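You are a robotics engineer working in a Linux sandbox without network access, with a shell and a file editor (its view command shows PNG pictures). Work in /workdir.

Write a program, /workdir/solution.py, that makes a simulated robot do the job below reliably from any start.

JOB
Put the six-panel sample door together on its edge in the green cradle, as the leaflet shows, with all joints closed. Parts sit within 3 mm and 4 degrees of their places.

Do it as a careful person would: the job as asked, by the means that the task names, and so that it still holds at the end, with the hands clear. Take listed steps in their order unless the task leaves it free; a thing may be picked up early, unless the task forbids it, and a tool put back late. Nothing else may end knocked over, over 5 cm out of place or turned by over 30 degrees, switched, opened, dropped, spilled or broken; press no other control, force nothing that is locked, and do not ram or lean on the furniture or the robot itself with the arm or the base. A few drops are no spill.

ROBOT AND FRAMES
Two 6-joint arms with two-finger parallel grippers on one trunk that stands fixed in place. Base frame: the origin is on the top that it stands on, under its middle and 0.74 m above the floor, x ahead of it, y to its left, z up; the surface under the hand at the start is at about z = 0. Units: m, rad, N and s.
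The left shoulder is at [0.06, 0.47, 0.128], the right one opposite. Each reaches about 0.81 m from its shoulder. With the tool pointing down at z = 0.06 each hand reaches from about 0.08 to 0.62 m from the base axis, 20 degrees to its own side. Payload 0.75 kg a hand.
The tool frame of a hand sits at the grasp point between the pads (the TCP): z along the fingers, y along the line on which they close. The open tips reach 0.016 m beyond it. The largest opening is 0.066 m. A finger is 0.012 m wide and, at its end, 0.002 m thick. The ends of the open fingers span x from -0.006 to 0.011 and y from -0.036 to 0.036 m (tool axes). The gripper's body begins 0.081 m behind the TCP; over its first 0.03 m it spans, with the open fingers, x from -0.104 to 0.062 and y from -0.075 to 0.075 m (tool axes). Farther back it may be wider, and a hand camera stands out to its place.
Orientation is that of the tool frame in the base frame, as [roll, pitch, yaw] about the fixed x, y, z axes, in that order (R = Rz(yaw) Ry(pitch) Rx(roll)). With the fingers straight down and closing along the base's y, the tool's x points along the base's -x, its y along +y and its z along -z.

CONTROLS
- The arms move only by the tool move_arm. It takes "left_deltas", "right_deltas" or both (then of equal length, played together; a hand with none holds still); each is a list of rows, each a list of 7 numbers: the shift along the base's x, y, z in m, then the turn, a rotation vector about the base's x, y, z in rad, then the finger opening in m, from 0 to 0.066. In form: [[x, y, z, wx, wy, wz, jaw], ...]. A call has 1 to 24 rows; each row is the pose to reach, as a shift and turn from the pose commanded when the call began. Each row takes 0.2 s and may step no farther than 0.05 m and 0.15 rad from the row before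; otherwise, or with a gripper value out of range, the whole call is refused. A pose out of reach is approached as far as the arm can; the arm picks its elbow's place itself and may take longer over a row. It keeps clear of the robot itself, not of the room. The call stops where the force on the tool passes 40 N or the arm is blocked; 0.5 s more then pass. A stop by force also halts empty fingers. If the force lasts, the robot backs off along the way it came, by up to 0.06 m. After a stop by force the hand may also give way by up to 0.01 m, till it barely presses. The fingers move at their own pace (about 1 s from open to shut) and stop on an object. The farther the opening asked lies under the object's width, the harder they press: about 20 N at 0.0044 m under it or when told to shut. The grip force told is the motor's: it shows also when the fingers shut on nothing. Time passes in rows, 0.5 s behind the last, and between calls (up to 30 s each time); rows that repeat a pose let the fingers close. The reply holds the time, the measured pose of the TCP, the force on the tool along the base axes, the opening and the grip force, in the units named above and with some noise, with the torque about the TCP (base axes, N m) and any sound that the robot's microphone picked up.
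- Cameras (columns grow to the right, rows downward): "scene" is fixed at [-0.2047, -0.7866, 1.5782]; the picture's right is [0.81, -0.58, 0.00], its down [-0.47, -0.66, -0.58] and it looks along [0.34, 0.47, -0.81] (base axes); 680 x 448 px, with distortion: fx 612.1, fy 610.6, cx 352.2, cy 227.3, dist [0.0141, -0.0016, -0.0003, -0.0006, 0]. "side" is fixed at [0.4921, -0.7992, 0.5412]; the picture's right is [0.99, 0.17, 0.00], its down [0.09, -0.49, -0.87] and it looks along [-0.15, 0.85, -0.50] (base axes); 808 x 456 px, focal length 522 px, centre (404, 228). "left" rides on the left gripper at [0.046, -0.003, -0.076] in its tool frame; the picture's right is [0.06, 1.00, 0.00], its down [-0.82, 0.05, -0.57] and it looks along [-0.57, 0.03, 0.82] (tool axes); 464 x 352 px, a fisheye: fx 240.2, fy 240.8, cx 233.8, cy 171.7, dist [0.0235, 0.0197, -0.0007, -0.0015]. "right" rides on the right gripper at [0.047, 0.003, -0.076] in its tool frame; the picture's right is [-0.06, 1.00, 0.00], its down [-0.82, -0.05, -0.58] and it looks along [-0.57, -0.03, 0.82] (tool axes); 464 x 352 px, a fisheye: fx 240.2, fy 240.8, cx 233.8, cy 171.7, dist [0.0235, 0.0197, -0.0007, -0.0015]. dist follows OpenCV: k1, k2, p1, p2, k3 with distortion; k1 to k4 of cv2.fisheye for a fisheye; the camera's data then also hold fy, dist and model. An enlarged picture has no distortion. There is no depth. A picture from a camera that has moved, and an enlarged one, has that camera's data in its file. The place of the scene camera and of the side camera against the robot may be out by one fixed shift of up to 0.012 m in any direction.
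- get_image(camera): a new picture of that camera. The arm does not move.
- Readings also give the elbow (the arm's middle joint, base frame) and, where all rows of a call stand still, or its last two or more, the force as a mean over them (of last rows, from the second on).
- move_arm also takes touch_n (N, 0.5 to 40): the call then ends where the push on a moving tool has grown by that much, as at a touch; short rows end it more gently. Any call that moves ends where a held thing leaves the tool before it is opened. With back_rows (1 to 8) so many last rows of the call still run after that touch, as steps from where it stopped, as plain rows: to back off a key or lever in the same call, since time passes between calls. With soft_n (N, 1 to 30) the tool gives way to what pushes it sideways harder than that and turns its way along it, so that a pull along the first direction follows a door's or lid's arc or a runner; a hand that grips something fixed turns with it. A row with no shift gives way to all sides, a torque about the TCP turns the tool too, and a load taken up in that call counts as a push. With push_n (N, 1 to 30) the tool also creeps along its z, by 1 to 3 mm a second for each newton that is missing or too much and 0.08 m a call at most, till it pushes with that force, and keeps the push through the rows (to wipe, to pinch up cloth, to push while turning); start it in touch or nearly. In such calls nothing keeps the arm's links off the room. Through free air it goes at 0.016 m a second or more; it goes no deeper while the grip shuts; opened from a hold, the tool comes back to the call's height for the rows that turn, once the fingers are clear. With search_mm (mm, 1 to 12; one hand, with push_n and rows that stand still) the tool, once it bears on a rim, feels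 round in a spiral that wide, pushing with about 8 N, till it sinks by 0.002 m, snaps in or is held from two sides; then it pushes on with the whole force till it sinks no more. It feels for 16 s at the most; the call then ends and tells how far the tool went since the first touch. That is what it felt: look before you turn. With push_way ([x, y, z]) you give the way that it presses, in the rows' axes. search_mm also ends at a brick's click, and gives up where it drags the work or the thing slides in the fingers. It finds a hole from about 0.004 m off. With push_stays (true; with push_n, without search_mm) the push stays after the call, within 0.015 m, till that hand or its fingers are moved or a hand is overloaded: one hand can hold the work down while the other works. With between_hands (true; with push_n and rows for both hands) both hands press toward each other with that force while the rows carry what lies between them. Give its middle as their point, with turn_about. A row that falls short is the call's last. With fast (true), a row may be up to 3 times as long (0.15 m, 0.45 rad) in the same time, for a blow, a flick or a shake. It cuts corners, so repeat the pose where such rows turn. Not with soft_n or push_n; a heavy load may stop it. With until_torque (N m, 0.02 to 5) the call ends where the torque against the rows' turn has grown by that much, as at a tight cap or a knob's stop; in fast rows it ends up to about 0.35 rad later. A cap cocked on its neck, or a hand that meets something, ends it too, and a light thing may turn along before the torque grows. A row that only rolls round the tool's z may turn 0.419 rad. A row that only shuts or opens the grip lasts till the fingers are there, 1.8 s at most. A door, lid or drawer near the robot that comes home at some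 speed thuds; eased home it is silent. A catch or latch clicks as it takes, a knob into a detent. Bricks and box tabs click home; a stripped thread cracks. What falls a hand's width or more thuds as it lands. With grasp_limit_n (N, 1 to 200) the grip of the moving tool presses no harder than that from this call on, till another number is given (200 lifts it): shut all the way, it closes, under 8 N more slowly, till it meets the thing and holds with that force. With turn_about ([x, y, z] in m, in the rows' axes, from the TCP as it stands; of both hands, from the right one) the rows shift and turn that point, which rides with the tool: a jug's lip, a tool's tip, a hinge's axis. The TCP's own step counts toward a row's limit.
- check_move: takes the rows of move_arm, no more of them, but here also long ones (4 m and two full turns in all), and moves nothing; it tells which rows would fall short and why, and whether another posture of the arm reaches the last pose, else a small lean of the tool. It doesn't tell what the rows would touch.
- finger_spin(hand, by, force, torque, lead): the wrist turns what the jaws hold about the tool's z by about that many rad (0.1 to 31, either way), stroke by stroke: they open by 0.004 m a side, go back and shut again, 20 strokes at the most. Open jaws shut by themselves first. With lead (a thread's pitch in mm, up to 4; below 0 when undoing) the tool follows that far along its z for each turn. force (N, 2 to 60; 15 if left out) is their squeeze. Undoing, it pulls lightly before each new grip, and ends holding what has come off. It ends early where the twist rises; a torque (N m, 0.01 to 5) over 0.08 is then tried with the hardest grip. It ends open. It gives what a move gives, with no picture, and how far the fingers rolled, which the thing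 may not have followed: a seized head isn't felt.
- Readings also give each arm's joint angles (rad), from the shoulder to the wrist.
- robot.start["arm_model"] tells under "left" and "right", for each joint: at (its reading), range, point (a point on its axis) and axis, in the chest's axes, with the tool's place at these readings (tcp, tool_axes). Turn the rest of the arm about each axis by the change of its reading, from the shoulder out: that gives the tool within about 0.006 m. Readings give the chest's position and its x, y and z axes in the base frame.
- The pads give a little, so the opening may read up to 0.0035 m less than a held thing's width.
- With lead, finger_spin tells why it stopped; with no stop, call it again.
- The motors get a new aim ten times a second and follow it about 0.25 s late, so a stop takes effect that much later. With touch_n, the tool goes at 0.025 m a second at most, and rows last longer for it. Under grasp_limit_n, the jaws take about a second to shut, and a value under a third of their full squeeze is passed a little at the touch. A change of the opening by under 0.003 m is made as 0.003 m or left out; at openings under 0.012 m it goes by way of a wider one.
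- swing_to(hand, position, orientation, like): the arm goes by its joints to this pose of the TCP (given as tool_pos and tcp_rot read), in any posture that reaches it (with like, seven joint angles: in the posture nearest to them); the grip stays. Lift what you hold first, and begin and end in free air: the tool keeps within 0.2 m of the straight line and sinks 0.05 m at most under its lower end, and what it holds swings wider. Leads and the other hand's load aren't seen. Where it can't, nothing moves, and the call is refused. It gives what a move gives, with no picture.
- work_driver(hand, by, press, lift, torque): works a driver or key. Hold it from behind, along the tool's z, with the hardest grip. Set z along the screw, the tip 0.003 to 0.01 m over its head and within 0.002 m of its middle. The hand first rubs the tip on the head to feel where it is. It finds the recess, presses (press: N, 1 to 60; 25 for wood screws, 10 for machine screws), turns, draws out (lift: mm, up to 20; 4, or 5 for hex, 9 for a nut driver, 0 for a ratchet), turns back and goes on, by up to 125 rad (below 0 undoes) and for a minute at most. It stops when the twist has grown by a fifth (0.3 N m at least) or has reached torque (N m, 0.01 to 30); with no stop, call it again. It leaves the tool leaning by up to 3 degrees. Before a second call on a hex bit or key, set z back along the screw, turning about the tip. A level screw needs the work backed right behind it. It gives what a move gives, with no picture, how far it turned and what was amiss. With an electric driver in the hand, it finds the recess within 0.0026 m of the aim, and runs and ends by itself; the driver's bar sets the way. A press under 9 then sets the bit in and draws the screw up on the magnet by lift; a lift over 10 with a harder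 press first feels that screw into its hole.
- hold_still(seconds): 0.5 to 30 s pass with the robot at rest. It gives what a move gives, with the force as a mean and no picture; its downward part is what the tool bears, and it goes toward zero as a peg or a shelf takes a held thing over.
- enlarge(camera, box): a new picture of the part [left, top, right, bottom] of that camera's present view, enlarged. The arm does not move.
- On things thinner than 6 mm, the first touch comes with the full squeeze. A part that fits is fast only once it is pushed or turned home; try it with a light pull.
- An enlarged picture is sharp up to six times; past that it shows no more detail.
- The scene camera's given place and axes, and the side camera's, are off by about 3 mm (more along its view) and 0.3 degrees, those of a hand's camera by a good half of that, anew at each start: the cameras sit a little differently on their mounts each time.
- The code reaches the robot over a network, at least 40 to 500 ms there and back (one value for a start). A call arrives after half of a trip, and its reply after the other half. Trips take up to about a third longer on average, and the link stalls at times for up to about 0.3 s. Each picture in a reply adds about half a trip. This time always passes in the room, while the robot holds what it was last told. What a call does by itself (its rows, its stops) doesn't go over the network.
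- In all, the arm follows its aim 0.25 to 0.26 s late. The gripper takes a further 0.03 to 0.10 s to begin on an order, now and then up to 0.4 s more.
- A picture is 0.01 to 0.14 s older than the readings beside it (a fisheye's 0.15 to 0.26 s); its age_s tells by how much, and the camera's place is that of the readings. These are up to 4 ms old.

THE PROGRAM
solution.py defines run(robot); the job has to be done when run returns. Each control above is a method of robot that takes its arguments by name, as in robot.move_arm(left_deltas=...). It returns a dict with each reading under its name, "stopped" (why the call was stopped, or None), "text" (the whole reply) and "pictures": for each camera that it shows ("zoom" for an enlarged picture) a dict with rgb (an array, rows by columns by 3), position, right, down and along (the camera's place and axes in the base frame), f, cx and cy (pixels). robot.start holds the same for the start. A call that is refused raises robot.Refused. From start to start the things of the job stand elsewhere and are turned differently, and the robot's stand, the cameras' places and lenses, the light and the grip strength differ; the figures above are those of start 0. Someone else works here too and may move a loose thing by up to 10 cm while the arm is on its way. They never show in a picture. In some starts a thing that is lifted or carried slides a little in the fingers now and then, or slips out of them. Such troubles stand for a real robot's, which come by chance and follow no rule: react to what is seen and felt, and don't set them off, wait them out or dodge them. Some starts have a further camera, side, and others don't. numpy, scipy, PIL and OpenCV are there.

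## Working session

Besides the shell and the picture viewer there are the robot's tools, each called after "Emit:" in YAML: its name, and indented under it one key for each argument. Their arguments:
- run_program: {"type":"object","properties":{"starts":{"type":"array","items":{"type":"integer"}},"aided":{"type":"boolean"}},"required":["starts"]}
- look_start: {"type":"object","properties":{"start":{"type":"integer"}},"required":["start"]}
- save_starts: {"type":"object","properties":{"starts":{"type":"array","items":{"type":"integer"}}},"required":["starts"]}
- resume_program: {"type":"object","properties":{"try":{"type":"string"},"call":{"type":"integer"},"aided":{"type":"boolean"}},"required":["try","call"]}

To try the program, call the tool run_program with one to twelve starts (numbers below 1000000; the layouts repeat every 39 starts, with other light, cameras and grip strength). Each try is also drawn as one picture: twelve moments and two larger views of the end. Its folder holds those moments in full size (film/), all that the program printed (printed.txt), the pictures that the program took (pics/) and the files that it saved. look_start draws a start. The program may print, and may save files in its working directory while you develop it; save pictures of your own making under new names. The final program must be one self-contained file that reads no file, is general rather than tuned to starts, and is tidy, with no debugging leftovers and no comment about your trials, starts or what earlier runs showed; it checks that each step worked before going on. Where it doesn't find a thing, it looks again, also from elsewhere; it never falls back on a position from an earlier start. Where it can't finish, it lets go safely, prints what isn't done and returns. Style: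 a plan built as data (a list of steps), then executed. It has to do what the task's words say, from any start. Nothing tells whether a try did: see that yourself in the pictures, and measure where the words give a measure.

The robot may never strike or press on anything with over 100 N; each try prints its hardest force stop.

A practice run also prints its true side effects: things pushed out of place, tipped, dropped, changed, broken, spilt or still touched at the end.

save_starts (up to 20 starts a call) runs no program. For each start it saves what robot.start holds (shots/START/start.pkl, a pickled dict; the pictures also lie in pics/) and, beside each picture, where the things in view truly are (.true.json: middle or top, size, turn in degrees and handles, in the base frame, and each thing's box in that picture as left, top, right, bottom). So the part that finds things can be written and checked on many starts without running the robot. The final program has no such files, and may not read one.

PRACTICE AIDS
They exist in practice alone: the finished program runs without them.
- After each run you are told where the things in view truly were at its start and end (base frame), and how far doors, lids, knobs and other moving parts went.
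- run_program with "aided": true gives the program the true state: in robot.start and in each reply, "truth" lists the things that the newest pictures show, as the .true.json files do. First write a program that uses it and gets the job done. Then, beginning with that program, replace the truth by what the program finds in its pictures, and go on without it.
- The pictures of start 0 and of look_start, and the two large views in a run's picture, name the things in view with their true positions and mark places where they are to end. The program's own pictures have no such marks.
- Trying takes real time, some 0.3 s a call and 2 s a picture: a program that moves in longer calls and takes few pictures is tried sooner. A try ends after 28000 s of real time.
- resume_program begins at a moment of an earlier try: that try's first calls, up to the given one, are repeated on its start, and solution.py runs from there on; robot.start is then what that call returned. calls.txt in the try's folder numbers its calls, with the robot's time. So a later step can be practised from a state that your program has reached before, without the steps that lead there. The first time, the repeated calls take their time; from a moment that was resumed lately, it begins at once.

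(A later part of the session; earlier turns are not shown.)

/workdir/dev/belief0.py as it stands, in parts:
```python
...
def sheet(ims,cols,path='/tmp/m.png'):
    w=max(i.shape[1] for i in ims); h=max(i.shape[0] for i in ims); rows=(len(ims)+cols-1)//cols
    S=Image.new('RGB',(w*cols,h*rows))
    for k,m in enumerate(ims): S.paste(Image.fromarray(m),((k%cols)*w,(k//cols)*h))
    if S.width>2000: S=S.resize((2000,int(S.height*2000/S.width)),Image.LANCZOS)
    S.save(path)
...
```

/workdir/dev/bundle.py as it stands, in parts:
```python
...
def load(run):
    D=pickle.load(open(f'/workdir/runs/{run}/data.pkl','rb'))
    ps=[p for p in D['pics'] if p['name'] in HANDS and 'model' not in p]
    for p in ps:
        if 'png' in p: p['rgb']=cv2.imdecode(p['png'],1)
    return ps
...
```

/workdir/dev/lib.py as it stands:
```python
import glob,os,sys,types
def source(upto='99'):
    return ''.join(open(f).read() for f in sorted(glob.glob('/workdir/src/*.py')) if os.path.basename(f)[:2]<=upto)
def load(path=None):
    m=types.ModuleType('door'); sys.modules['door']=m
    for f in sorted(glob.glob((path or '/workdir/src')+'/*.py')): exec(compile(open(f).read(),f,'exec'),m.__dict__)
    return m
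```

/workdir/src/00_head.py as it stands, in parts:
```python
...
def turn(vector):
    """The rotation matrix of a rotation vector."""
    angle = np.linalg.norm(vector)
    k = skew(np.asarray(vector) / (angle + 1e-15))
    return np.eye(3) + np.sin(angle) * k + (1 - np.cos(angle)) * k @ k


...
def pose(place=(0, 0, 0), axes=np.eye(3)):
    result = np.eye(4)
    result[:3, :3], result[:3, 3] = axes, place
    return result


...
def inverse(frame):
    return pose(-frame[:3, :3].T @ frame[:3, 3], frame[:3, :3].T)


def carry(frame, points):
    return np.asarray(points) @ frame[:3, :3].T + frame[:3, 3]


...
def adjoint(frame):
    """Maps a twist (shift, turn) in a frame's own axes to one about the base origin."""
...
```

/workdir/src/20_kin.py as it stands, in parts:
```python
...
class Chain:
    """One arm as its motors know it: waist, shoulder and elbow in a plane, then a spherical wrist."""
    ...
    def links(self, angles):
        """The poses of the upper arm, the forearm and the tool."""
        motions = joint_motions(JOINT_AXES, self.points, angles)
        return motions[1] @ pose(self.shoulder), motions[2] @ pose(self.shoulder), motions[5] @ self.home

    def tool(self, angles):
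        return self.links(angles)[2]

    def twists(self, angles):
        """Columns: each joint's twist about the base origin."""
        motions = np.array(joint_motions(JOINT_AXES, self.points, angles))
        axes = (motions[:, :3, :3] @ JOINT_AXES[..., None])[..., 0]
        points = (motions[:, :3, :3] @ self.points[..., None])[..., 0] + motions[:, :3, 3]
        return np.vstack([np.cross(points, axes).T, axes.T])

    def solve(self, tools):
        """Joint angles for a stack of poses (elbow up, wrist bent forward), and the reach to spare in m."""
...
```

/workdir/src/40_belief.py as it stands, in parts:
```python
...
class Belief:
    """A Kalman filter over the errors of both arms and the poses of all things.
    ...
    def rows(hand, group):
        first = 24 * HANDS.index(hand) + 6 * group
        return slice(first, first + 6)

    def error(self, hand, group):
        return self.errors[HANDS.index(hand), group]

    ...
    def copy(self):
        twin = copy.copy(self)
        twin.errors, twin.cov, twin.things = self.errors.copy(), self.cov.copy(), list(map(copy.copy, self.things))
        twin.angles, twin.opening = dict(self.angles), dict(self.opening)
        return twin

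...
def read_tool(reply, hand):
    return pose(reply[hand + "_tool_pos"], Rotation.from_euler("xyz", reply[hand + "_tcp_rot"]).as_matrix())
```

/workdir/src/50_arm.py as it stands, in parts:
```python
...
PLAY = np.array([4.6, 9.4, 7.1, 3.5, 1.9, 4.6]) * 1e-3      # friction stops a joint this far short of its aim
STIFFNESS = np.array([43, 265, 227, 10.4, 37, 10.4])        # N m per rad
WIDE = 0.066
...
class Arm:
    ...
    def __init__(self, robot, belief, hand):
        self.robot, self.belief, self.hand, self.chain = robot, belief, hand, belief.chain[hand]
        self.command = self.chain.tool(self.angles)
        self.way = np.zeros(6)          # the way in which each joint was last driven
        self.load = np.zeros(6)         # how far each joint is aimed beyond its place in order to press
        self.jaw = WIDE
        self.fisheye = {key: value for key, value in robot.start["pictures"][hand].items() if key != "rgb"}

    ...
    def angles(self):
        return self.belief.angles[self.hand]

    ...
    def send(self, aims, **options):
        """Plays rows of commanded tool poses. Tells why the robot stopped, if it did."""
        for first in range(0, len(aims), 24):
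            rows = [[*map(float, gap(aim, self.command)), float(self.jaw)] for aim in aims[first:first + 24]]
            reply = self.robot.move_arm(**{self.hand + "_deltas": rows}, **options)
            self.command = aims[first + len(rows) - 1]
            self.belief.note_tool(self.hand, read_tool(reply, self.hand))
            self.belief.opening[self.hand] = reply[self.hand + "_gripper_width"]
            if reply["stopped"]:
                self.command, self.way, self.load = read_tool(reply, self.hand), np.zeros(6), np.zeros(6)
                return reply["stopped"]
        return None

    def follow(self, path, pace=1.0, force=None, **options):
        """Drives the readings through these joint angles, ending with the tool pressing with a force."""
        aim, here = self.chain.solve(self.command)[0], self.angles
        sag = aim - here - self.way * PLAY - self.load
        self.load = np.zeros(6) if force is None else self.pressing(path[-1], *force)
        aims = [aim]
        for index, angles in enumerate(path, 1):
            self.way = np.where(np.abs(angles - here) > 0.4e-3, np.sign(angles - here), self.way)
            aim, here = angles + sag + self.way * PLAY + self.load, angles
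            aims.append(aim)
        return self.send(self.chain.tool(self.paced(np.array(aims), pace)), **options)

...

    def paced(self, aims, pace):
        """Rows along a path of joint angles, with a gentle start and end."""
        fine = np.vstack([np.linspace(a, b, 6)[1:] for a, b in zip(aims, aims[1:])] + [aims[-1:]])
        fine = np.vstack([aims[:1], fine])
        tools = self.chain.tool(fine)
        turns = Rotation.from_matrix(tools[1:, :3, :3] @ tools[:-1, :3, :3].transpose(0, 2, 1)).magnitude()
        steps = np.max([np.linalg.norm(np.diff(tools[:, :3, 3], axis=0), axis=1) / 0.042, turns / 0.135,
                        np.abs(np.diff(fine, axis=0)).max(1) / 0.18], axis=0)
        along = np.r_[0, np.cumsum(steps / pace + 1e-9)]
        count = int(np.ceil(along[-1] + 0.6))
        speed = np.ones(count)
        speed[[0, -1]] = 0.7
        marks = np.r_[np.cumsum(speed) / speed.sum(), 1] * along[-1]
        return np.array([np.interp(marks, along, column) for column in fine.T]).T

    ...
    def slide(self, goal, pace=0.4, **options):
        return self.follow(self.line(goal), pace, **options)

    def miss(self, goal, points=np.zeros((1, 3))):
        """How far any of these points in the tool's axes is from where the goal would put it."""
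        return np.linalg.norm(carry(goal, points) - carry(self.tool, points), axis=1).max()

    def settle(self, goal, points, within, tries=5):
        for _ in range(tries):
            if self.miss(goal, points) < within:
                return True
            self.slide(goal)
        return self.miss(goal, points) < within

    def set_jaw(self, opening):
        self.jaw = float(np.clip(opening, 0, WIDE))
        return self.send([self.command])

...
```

```bash
cd /workdir && cat > dev/sag.py <<'EOF'
import sys,pickle; sys.path.insert(0,'/workdir/dev'); import lib; lib.load()
from door import *
from scipy.optimize import least_squares
np.set_printoptions(linewidth=200,suppress=True,precision=1)
for r in ('008_start6','008_start3','008_start2'):
  D=pickle.load(open(f'/workdir/runs/{r}/data.pkl','rb'))
  for hand in HANDS:
    c=Chain(D['start'],hand); T0=read_tool(D['start'],hand); rows=[]; stopped=False
    for h,Ts,st in D['log']:
        if h!=hand: continue
        if st['stopped']: stopped=True; continue
        if len(Ts)<5 or not np.allclose(Ts[-1],Ts[-3]): continue
        prev=[T for T in Ts if not np.allclose(T,Ts[-1])][-1]
        rows.append((Ts[-1],prev,read_tool(st,h),stopped))
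    def feats(q):
        # gravity torques of masses at elbow, wrist, tool and tool-side
        up,fo,T=c.links(q); tw=c.twists(q); pts=[c.points[2],c.points[4]]
        P=[carry(up@inverse(pose(c.shoulder)),pts[0]),carry(fo@inverse(pose(c.shoulder)),pts[1]),T[:3,3],carry(T,[-.1,0,-.2])]
        tau=np.array([tw.T@np.r_[EZ,np.cross(p,EZ)] for p in P]); tau[0,2:]=0; tau[1,3:]=0
        return tau.T
    F=np.array([feats(c.solve(x[2])[0]) for x in rows]); Q=np.array([c.solve(x[2])[0] for x in rows])
    def lagway(off):
        L=[];W=[]
        for (G,P,T,st),q in zip(rows,Q):
            f=lambda G: G if st else pose(G[:3,3]+off[:3]*1e-3,G[:3,:3]@T0[:3,:3].T@np.diag([-1.,1,-1]))
            a=c.solve(f(G))[0]; L.append(a-q); W.append(np.tanh((a-c.solve(f(P))[0])/.004))
        return np.array(L)*1e3,np.array(W)
    def fit(off,show=False):
        L,W=lagway(off); R=[]
        for j in range(6):
            A=np.c_[W[:,j],F[:,j]]; x=np.linalg.solve(A.T@A+1e-3*np.eye(5),A.T@L[:,j]); e=L[:,j]-A@x; R.append(e)
            if show: print('   j',j,'play,g',x,'res',np.std(e).round(1),'grav range',(F[:,j]@x[1:]).min().round(1),(F[:,j]@x[1:]).max().round(1))
        return np.r_[np.concatenate(R),off*.01]
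    o=least_squares(fit,np.zeros(3),loss='soft_l1',f_scale=2).x; print(r,hand,len(rows),'offset',o,'start rot',gap(pose(axes=np.diag([-1.,1,-1])),T0)[3:]*1e3)
    if r!='008_start2': fit(o,True)
EOF
python3 dev/sag.py
```

```text
008_start6 left 48 offset [-8.3  3.7  4.9] start rot [-15.6 -16.    3.7]
   j 0 play,g [11.  0.  0.  0.  0.] res 21.1 grav range 0.0 0.0
   j 1 play,g [  9.  -41.3 144.7 -39.4   2.3] res 18.8 grav range -50.3 -22.8
   j 2 play,g [  0.6   0.  -85.6  10.1 -40.2] res 26.3 grav range 27.8 39.1
   j 3 play,g [  5.7   0.    0.  -24.8 355.8] res 36.6 grav range -33.0 33.8
   j 4 play,g [  10.     0.     0.  -417.4  252.5] res 41.4 grav range -51.6 49.5
   j 5 play,g [  17.7    0.     0.     0.  -253.3] res 37.3 grav range -9.9 15.2
008_start6 right 51 offset [-0.6  1.   6.9] start rot [ 19.6 -10.9  -6.7]
   j 0 play,g [5.4 0.  0.  0.  0. ] res 3.3 grav range 0.0 0.0
   j 1 play,g [  8.   29.1 -32.5  23.4  35.6] res 5.0 grav range -23.1 -1.7
   j 2 play,g [  6.1   0.  106.4 -30.6 -34.4] res 4.7 grav range -16.4 -6.8
   j 3 play,g [ 2.5  0.   0.  41.1 39.6] res 2.9 grav range -6.6 6.0
   j 4 play,g [ 0.8  0.   0.  56.3 34.9] res 3.8 grav range -6.3 7.5
   j 5 play,g [  6.3   0.    0.   -0.  -20.1] res 3.9 grav range -1.2 0.9
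008_start3 left 50 offset [-2.4  1.9  7.4] start rot [-15.6 -14.    3.7]
   j 0 play,g [5.8 0.  0.  0.  0. ] res 4.0 grav range 0.0 0.0
   j 1 play,g [  8.3   9.4  90.2  -2.8 -29.6] res 6.2 grav range -32.5 -9.7
   j 2 play,g [   3.     0.  -135.    26.4   57.3] res 8.5 grav range 7.9 21.6
   j 3 play,g [ 1.9  0.   0.  53.7  4.3] res 7.9 grav range -7.2 7.2
   j 4 play,g [   4.3    0.     0.  -144.1   60.5] res 14.4 grav range -16.4 11.0
   j 5 play,g [ 7.   0.   0.  -0.  68.6] res 8.5 grav range -3.9 2.9
008_start3 right 53 offset [1.1 1.4 6.3] start rot [ 15.7 -13.9  -8.7]
   j 0 play,g [4.2 0.  0.  0.  0. ] res 2.8 grav range 0.0 0.0
   j 1 play,g [ 8.2 14.2  8.1 12.2 11. ] res 4.8 grav range -20.1 -6.7
   j 2 play,g [  8.3   0.   75.8  -6.  -28.5] res 3.6 grav range -15.0 -8.4
   j 3 play,g [ 2.4  0.   0.  45.3 29.7] res 3.1 grav range -6.5 5.5
   j 4 play,g [ 1.8  0.   0.  40.7 33.8] res 3.0 grav range -5.3 5.9
   j 5 play,g [  7.9   0.    0.   -0.  -54.8] res 3.7 grav range -3.4 2.6
008_start2 left 48 offset [-1.   1.9  6.8] start rot [-18.6 -11.9   6.7]
008_start2 right 51 offset [1.2 2.6 6.9] start rot [ 15.6 -15.9  -6.7]
```

```bash
cd /workdir && cat > solution.py <<'EOF'
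import os; os.environ['OMP_NUM_THREADS']='1'; os.environ['OPENBLAS_NUM_THREADS']='1'
import sys; sys.path.insert(0,'/workdir/dev')
import lib,pickle,time
lib.load(); from door import *
def run(robot):
    B=Belief(robot.start); log=[]; mv=robot.move_arm; last={}
    class R:
        start=robot.start
        def move_arm(s,**k): r=mv(**k); last.clear(); last.update(r); return r
    arms={h:Arm(R(),B,h) for h in HANDS}; D=np.diag([-1.,1,-1])
    arms['right'].slide(pose([.33,-.3,.24],D),1)
    a=arms['left']; c=a.chain; rng=np.random.default_rng(0)
    def aim(q,tag,n=1):
        a.send([c.tool(q)]*n); log.append((tag,q.copy(),a.angles.copy(),last['clock'],last['left_contact_force'],last['left_torque']))
    for G in (pose([.40,.18,.17],D),pose([.38,.03,.17],turn([-.45,-.2,0])@D)):
        a.slide(G,1); q=c.solve(a.command)[0]
        aim(q-.03,'pre',2); aim(q,'step')
        for i in range(8): aim(q,'hold')
        for s,n in((-.002,14),(.002,14),(-.005,7),(.005,7)):
            for i in range(n): q=q+s; aim(q,'ramp')
        for k in range(3):
            q0=q+rng.normal(size=6)*.006
            amp=np.array([1.5,1.3,1.1,.9,.7,.5,.3,.1])
            a.send([c.tool(q0+PLAY*m*(-1)**i) for i,m in enumerate(amp)]); aim(q0,'dither')
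        for i in range(25):
            aim(q+rng.normal(size=6)*.012,'rand',2)
    pickle.dump((robot.start,log),open('log.pkl','wb'))
EOF
```

```text
(no output)
```

Emit:
run_program:
  starts: [0]

```text
start 0: the program ran to its end; ended at 150 s after 169 calls; force stops 0; side effects: none; picture: runs/010_start0/film.png
truly, at the start (base frame, m): door stile middle [0.21, 0.015, 0.01], turned -96.0 degrees; door stile middle [0.308, 0.023, 0.01], turned -95.0 degrees; end rail middle [0.329, 0.29, 0.01], turned -93.0 degrees; middle rail middle [0.405, 0.41, 0.01], turned -96.0 degrees; middle rail middle [0.209, 0.345, 0.01], turned -89.0 degrees; end rail middle [0.252, 0.512, 0.01], turned -109.0 degrees; long muntin middle [0.66, 0.423, 0.012], turned 118.0 degrees; short muntin middle [0.495, 0.569, 0.012], turned 85.0 degrees; long muntin middle [0.521, -0.039, 0.012], turned -99.0 degrees; large door panel middle [0.276, -0.302, 0.042], turned -88.0 degrees; small door panel middle [0.181, -0.306, 0.042], turned -88.0 degrees; large door panel middle [0.228, -0.304, 0.042], turned -88.0 degrees; large door panel middle [0.519, -0.332, 0.042], turned -90.0 degrees; small door panel middle [0.567, -0.333, 0.042], turned -90.0 degrees; large door panel middle [0.471, -0.332, 0.042], turned -90.0 degrees; panel rest middle [0.228, -0.304, 0.01], turned -88.0 degrees
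truly, at the end (base frame, m): door stile middle [0.21, 0.015, 0.01], turned -96.0 degrees; door stile middle [0.308, 0.023, 0.01], turned -95.0 degrees; end rail middle [0.329, 0.29, 0.01], turned -93.0 degrees; middle rail middle [0.405, 0.41, 0.01], turned -96.0 degrees; middle rail middle [0.209, 0.345, 0.01], turned -89.0 degrees; end rail middle [0.252, 0.512, 0.01], turned -109.0 degrees; long muntin middle [0.66, 0.423, 0.012], turned 118.0 degrees; short muntin middle [0.495, 0.569, 0.012], turned 85.0 degrees; long muntin middle [0.521, -0.039, 0.012], turned -99.0 degrees; large door panel middle [0.276, -0.302, 0.042], turned -88.0 degrees; small door panel middle [0.181, -0.306, 0.042], turned -88.0 degrees; large door panel middle [0.228, -0.304, 0.042], turned -88.0 degrees; large door panel middle [0.519, -0.332, 0.042], turned -90.0 degrees; small door panel middle [0.567, -0.333, 0.042], turned -90.0 degrees; large door panel middle [0.471, -0.332, 0.042], turned -90.0 degrees; panel rest middle [0.228, -0.304, 0.01], turned -88.0 degrees
```

```bash
cd /workdir && cat > /tmp/a.py <<'EOF'
import sys,pickle; sys.path.insert(0,'/workdir/dev'); import lib; lib.load()
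from door import *
np.set_printoptions(linewidth=200,suppress=True,precision=1)
st,log=pickle.load(open('/workdir/runs/010_start0/log.pkl','rb')); c=Chain(st,'left')
q0=log[1][1]
for tag,a,q,t,F,T in log[:55]: print(tag,round(t,1),((a-q0)*1e3)[0].round(),(q-q0)*1e3)
for part in (log[:80],log[80:]):
    L=np.array([a-q for _,a,q,*_ in part]); tau=np.array([c.twists(q).T@np.r_[F,np.array(T)+np.cross(c.tool(q)[:3,3],F)] for _,a,q,t,F,T in part])
    print([ (np.polyfit(L[:,j],tau[:,j],1).round(2),np.corrcoef(L[:,j],tau[:,j])[0,1].round(2)) for j in range(6)])
EOF
python3 /tmp/a.py
```

```text
pre 4.7 -30.0 [-23.5  -9.7 -30.1 -30.6 -26.5 -23.6]
step 5.4 0.0 [ 0.7 -7.2 -1.4 -8.9 -8.5 -0.1]
hold 6.2 0.0 [ 1.1 -6.7 -0.5 -8.7 -7.1  0.3]
hold 6.9 0.0 [ 0.7 -7.6  0.7 -8.7 -7.5 -0.1]
hold 7.7 0.0 [ 0.2 -6.8  0.3 -7.2 -6.5 -0.7]
hold 8.4 0.0 [ 0.  -7.   1.3 -7.2 -7.2 -0.9]
hold 9.2 0.0 [ 0.8 -6.1  0.3 -8.5 -5.6 -0. ]
hold 9.9 0.0 [ 1.4 -6.   0.7 -8.5 -6.2  0.6]
hold 10.7 0.0 [ 1.4 -5.9  1.3 -8.5 -6.8  0.6]
hold 11.4 0.0 [ 1.4 -6.4  2.3 -8.5 -7.4  0.6]
ramp 12.2 -2.0 [ 1.5 -5.   1.8 -9.2  0.2  0.7]
ramp 13.0 -4.0 [ 0.4 -4.8  2.  -6.6 -3.1 -2.6]
ramp 13.7 -6.0 [  1.   -4.3   1.2 -10.6  -8.9  -1.6]
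ramp 14.5 -8.0 [ -1.6  -5.3   3.4 -10.6 -10.1  -2.2]
ramp 15.2 -10.0 [ -2.8  -4.4  -0.6 -14.2  -7.5  -3.1]
ramp 16.0 -12.0 [ -3.9  -4.8   0.1 -16.8 -14.   -5.9]
ramp 16.9 -14.0 [ -6.4  -5.7   0.8 -17.8 -17.3  -6.2]
ramp 17.6 -16.0 [-10.8  -5.5  -3.4 -17.9 -16.1 -10.7]
ramp 18.4 -18.0 [-11.7  -8.   -3.2 -20.1 -25.1 -11.1]
ramp 19.3 -20.0 [-13.6  -7.7 -10.2 -20.2 -21.2 -13.1]
ramp 20.0 -22.0 [-16.3  -8.6 -13.7 -21.9 -22.4 -15.5]
ramp 20.8 -24.0 [-19.3  -8.3 -16.1 -23.3 -21.7 -18.4]
ramp 21.5 -26.0 [-22.4 -11.5 -17.3 -23.  -26.6 -21.3]
ramp 22.3 -28.0 [-22.6 -14.  -20.7 -32.8 -29.2 -20.5]
ramp 23.0 -26.0 [-23.2 -16.9 -20.7 -29.5 -31.6 -21.2]
ramp 23.8 -24.0 [-22.5 -17.8 -19.4 -28.6 -28.4 -20.7]
ramp 24.5 -22.0 [-22.2 -16.8 -21.  -27.8 -25.7 -20.6]
ramp 25.4 -20.0 [-23.  -17.7 -20.  -26.  -20.4 -21.7]
ramp 26.1 -18.0 [-21.7 -18.6 -18.2 -26.5 -17.7 -20.5]
ramp 26.9 -16.0 [-17.6 -18.  -17.3 -26.7 -19.  -16.3]
ramp 27.6 -14.0 [-17.3 -17.7 -17.7 -17.8 -10.9 -14.9]
ramp 28.4 -12.0 [-15.1 -17.4 -16.  -17.9 -13.  -12.6]
ramp 29.1 -10.0 [-11.2 -17.6 -13.4 -17.8 -12.5  -9.7]
ramp 30.1 -8.0 [ -9.7 -17.1  -5.1 -11.6 -13.3  -8.8]
ramp 30.8 -6.0 [ -8.6 -12.4  -5.6 -14.3  -6.6  -7.9]
ramp 31.6 -4.0 [ -5.6 -12.3  -0.3 -14.2  -9.   -3.7]
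ramp 32.4 -2.0 [ -3.5  -9.3  -1.6 -12.5  -6.7  -3. ]
ramp 33.1 0.0 [-4.5 -8.3  4.1 -4.2 -7.7 -4.5]
ramp 33.9 -5.0 [ -3.7  -7.9   3.9 -10.6  -8.1  -2.3]
ramp 34.6 -10.0 [ -3.5  -8.2   3.4 -13.7  -9.8  -1.9]
ramp 35.4 -15.0 [ -9.8  -7.5  -0.9 -14.4 -16.2  -7.7]
ramp 36.1 -20.0 [-13.9  -8.2  -9.7 -22.3 -20.3 -12.2]
ramp 36.9 -25.0 [-21.4  -7.2 -17.1 -22.5 -21.2 -19.6]
ramp 37.7 -30.0 [-24.4 -12.3 -21.5 -31.  -26.1 -22.7]
ramp 38.4 -35.0 [-27.2 -16.4 -30.4 -39.6 -30.3 -24.3]
ramp 39.2 -30.0 [-27.2 -17.  -31.5 -38.3 -30.2 -24.4]
ramp 39.9 -25.0 [-28.1 -17.5 -28.7 -27.8 -24.6 -26.4]
ramp 40.7 -20.0 [-22.8 -18.3 -17.8 -27.1 -28.2 -20.1]
ramp 41.4 -15.0 [-20.  -17.5 -14.5 -19.4 -19.9 -17.2]
ramp 42.2 -10.0 [-10.7 -16.6 -12.3 -19.  -10.2  -8.3]
ramp 42.9 -5.0 [ -7.7 -14.8  -5.3 -12.4  -6.7  -7.2]
ramp 43.7 0.0 [ -3.6 -11.1   1.   -5.8  -4.4  -2.4]
dither 46.6 1.0 [ 0.2 -2.8  7.3 -4.1 -5.7 -0. ]
dither 49.5 8.0 [  7.7  -1.6   2.4 -12.3  -6.3   5.2]
dither 52.4 -14.0 [-12.   -1.5  -0.1  -8.4  -8.5   2.4]
[(array([-5.7, -0. ]), np.float64(-0.11)), (array([-17.5,   0. ]), np.float64(-0.5)), (array([-42.6,  -0.2]), np.float64(-0.53)), (array([-3.7,  0. ]), np.float64(-0.12)), (array([-14.9,  -0. ]), np.float64(-0.2)), (array([-4.5, -0. ]), np.float64(-0.56))]
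[(array([-22.1,  -0. ]), np.float64(-0.3)), (array([-30.2,   0. ]), np.float64(-0.64)), (array([-64.1,  -0.9]), np.float64(-0.65)), (array([-11.2,  -0. ]), np.float64(-0.4)), (array([-20.6,   0.2]), np.float64(-0.36)), (array([-4.2,  0. ]), np.float64(-0.51))]
```

```bash
cd /workdir && cat > /tmp/a.py <<'EOF'
import sys,pickle; sys.path.insert(0,'/workdir/dev'); import lib; lib.load()
from door import *
from scipy.optimize import least_squares
np.set_printoptions(linewidth=200,suppress=True,precision=1)
st,log=pickle.load(open('/workdir/runs/010_start0/log.pkl','rb')); c=Chain(st,'left')
for part in (log[:80],log[80:]):
  for tag in('rand','ramp'):
    idx=[i for i,l in enumerate(part) if l[0]==tag]; A=np.array([part[i][1] for i in idx])*1e3; Q=np.array([part[i][2] for i in idx])*1e3; P=np.array([part[i-1][2] for i in idx])*1e3
    R=[];out=[]
    for j in range(6):
        f=lambda x: Q[:,j]-(P[:,j]+x[2]*(A[:,j]+x[0]-P[:,j])+(1-x[2])*(np.clip(P[:,j],A[:,j]+x[0]-x[1],A[:,j]+x[0]+x[1])-P[:,j]))
        r=least_squares(f,[0,4,0.05]); R.append(r.fun); out.append([r.x[0],r.x[1],r.x[2]*10,r.fun.std()])
    print(tag,'centre,db,creep*10,res'); print(np.array(out).T)
    R=np.array(R); print(np.corrcoef(R)[[1,2,4]]*10)
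    J=np.linalg.inv(adjoint(pose(c.tool(Q[0]/1e3)[:3,3])))@c.twists(Q[0]/1e3); print('cart res',(J@R).std(1))
  print('dither',np.array([l[2]-l[1] for l in part if l[0]=='dither'])*1e3)
EOF
python3 /tmp/a.py
```

```text
rand centre,db,creep*10,res
[[ 3.   1.4  4.7 -5.3 -1.5  4.8]
 [ 6.4  9.6  9.6 16.1 11.1 14. ]
 [ 3.5 -0.3  2.8  8.6  6.9  6. ]
 [ 2.   2.4  2.9  2.   2.7  1.7]]
[[ 0.2 10.  -4.6 -0.4  3.  -2.5]
 [-5.1 -4.6 10.   1.9 -5.8  0.1]
 [ 2.3  3.  -5.8  0.4 10.   1.2]]
cart res [0.8 0.6 1.  2.7 2.5 2.4]
ramp centre,db,creep*10,res
[[ 1.7  4.6  5.2 -4.1 -1.5  2.9]
 [ 4.4 14.4  9.   5.4 12.7  4.2]
 [ 0.2  0.7  3.   4.6  7.   0.5]
 [ 1.1  1.1  2.4  2.4  2.7  1.4]]
[[ 0.6 10.  -4.  -1.3  4.3  0.5]
 [ 0.1 -4.  10.   1.5 -6.7 -2.1]
 [-1.3  4.3 -6.7  0.6 10.  -0.2]]
cart res [0.4 0.4 0.7 2.6 2.2 1. ]
dither [[-0.5 -2.   3.4 -4.7 -2.4 -2.2]
 [-0.1 -7.2  6.7 -4.7 -2.6  5. ]
 [ 2.  -0.1  7.4 -4.  -5.3  4.3]]
rand centre,db,creep*10,res
[[ -1.1   4.1  12.9   1.9  -6.5  -3.4]
 [  4.3  13.7   2.1   8.6   6.1  29.4]
 [  2.6   1.4 -13.1   8.    7.1   7.1]
 [  1.7   1.6   2.4   3.3   3.5   2.9]]
[[-1.1 10.  -1.8 -0.3  1.3 -1.7]
 [ 1.9 -1.8 10.  -3.1 -5.6  3.1]
 [-3.7  1.3 -5.6  5.3 10.  -5. ]]
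cart res [0.7 0.5 1.1 3.4 2.6 1.9]
ramp centre,db,creep*10,res
[[ -0.3   3.3  -2.5   1.   -8.4   0.3]
 [  5.4  16.2   5.    7.5   8.2   4.1]
 [  2.    0.7 -26.2   4.6   6.8   3.3]
 [  1.1   1.    4.4   3.2   3.3   2.3]]
[[ 0.9 10.  -0.6  0.4  3.  -0.5]
 [ 0.7 -0.6 10.   0.  -1.  -1.4]
 [ 0.3  3.  -1.   1.5 10.  -0.8]]
cart res [0.7 1.  1.8 4.7 3.8 1.7]
dither [[-1.6 -5.3 13.5  1.7 -7.  -4.3]
 [ 1.8  0.5 17.1  1.7 -7.  -2.4]
 [ 3.1  6.  13.5  2.7 -7.7 -4.4]]
```

```bash
cd /workdir && python3 - <<'EOF'
s=open('/workdir/src/50_arm.py').read()
a=s.index('PLAY = '); b=s.index('STIFFNESS')
s=s[:a]+'''PLAY = np.array([4.0, 9.5, 5.5, 2.5, 1.2, 3.5]) * 1e-3      # friction stops a joint this far short of its aim
USUAL_SAG = np.array([0, -10, -9, 0, -2, 0]) * 1e-3
'''+s[b:]
s=s.replace('''        self.command = self.chain.tool(self.angles)
        self.way = np.zeros(6)          # the way in which each joint was last driven
        self.load = np.zeros(6)         # how far each joint is aimed beyond its place in order to press
''','''        self.sag = USUAL_SAG            # how far each joint has to be aimed beyond its place to bear the weight
        self.command = self.chain.tool(self.angles + self.sag)
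''')
s=s.replace('''                self.command, self.way, self.load = read_tool(reply, self.hand), np.zeros(6), np.zeros(6)
''','''                self.command = read_tool(reply, self.hand)
''')
a=s.index('    def follow'); b=s.index('    def paced')
s=s[:a]+'''    def follow(self, path, pace=1.0, free=True, extra=0.0, **options):
        """Drives the readings through these joint angles. In free air the sag is learnt from where they end."""
        start = self.angles
        path = np.vstack([start, path])
        way = np.sign(np.diff(path, axis=0)) * np.minimum(np.abs(path[1:] - start) / 1.2e-3, 1)
        aims = path + self.sag + np.vstack([way[:1], way]) * PLAY + extra
        if pace < 1:        # take up the play first, so that all joints start together
            rows = np.vstack([self.paced(np.array([self.chain.solve(self.command)[0], aims[0]]), 1)[:-1],
                              self.paced(aims, pace)])
        else:
            rows = self.paced(np.vstack([self.chain.solve(self.command)[0], aims[1:]]), pace)
        stopped = self.send(self.chain.tool(rows), **options)
        if free and not stopped:
            lag, gone = aims[-1] - self.angles, self.angles - start
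            seen = np.where(gone * way[-1] > 1.5e-3, lag - way[-1] * PLAY, np.clip(self.sag, lag - PLAY, lag + PLAY))
            self.sag = self.sag + (seen - self.sag) * (0.9 if np.abs(gone).max() > 0.1 else 0.6)
        return stopped

    def pressing(self, point, force):
        """How far the joints have to be aimed beyond their places for the tool to press like this."""
        twists = self.chain.twists(self.angles + self.belief.error(self.hand, Belief.OFFSETS))
        return twists.T @ np.r_[force, np.cross(point, force)] / STIFFNESS

'''+s[b:]
a=s.index('    def miss'); b=s.index('    def set_jaw')
s=s[:a]+'''    def settle(self, goal, within, focus=np.eye(4), tries=8):
        """Brings a frame that rides with the tool to within these shifts and turns (base axes) of its goal."""
        for attempt in range(tries + 1):
            miss = gap(goal @ focus, self.tool @ focus) / within
            size = np.linalg.norm(miss)
            if size < 1 or attempt == tries:
                return size
            twists = self.chain.twists(self.angles + self.belief.error(self.hand, Belief.OFFSETS))
            gain = adjoint(pose(-(self.tool @ focus)[:3, 3])) @ twists / within[:, None]
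            reluctance = np.diag(PLAY / 5e-5 / size)        # sticky joints are moved least
            step = np.linalg.solve(gain.T @ gain + reluctance ** 2, gain.T @ miss)
            if self.follow([self.angles + step], 0.4):
                return np.inf

'''+s[b:]
open('/workdir/src/50_arm.py','w').write(s)
EOF
cat > /tmp/a.py <<'EOF'
import sys,pickle; sys.path.insert(0,'/workdir/dev')
from belief0 import *
st,pics=pickle.load(open('/workdir/runs/009_start27/survey.pkl','rb'))
sheet([p.rgb for p,_,_ in pics],5)
EOF
python3 /tmp/a.py
```

```text
(no output)
```

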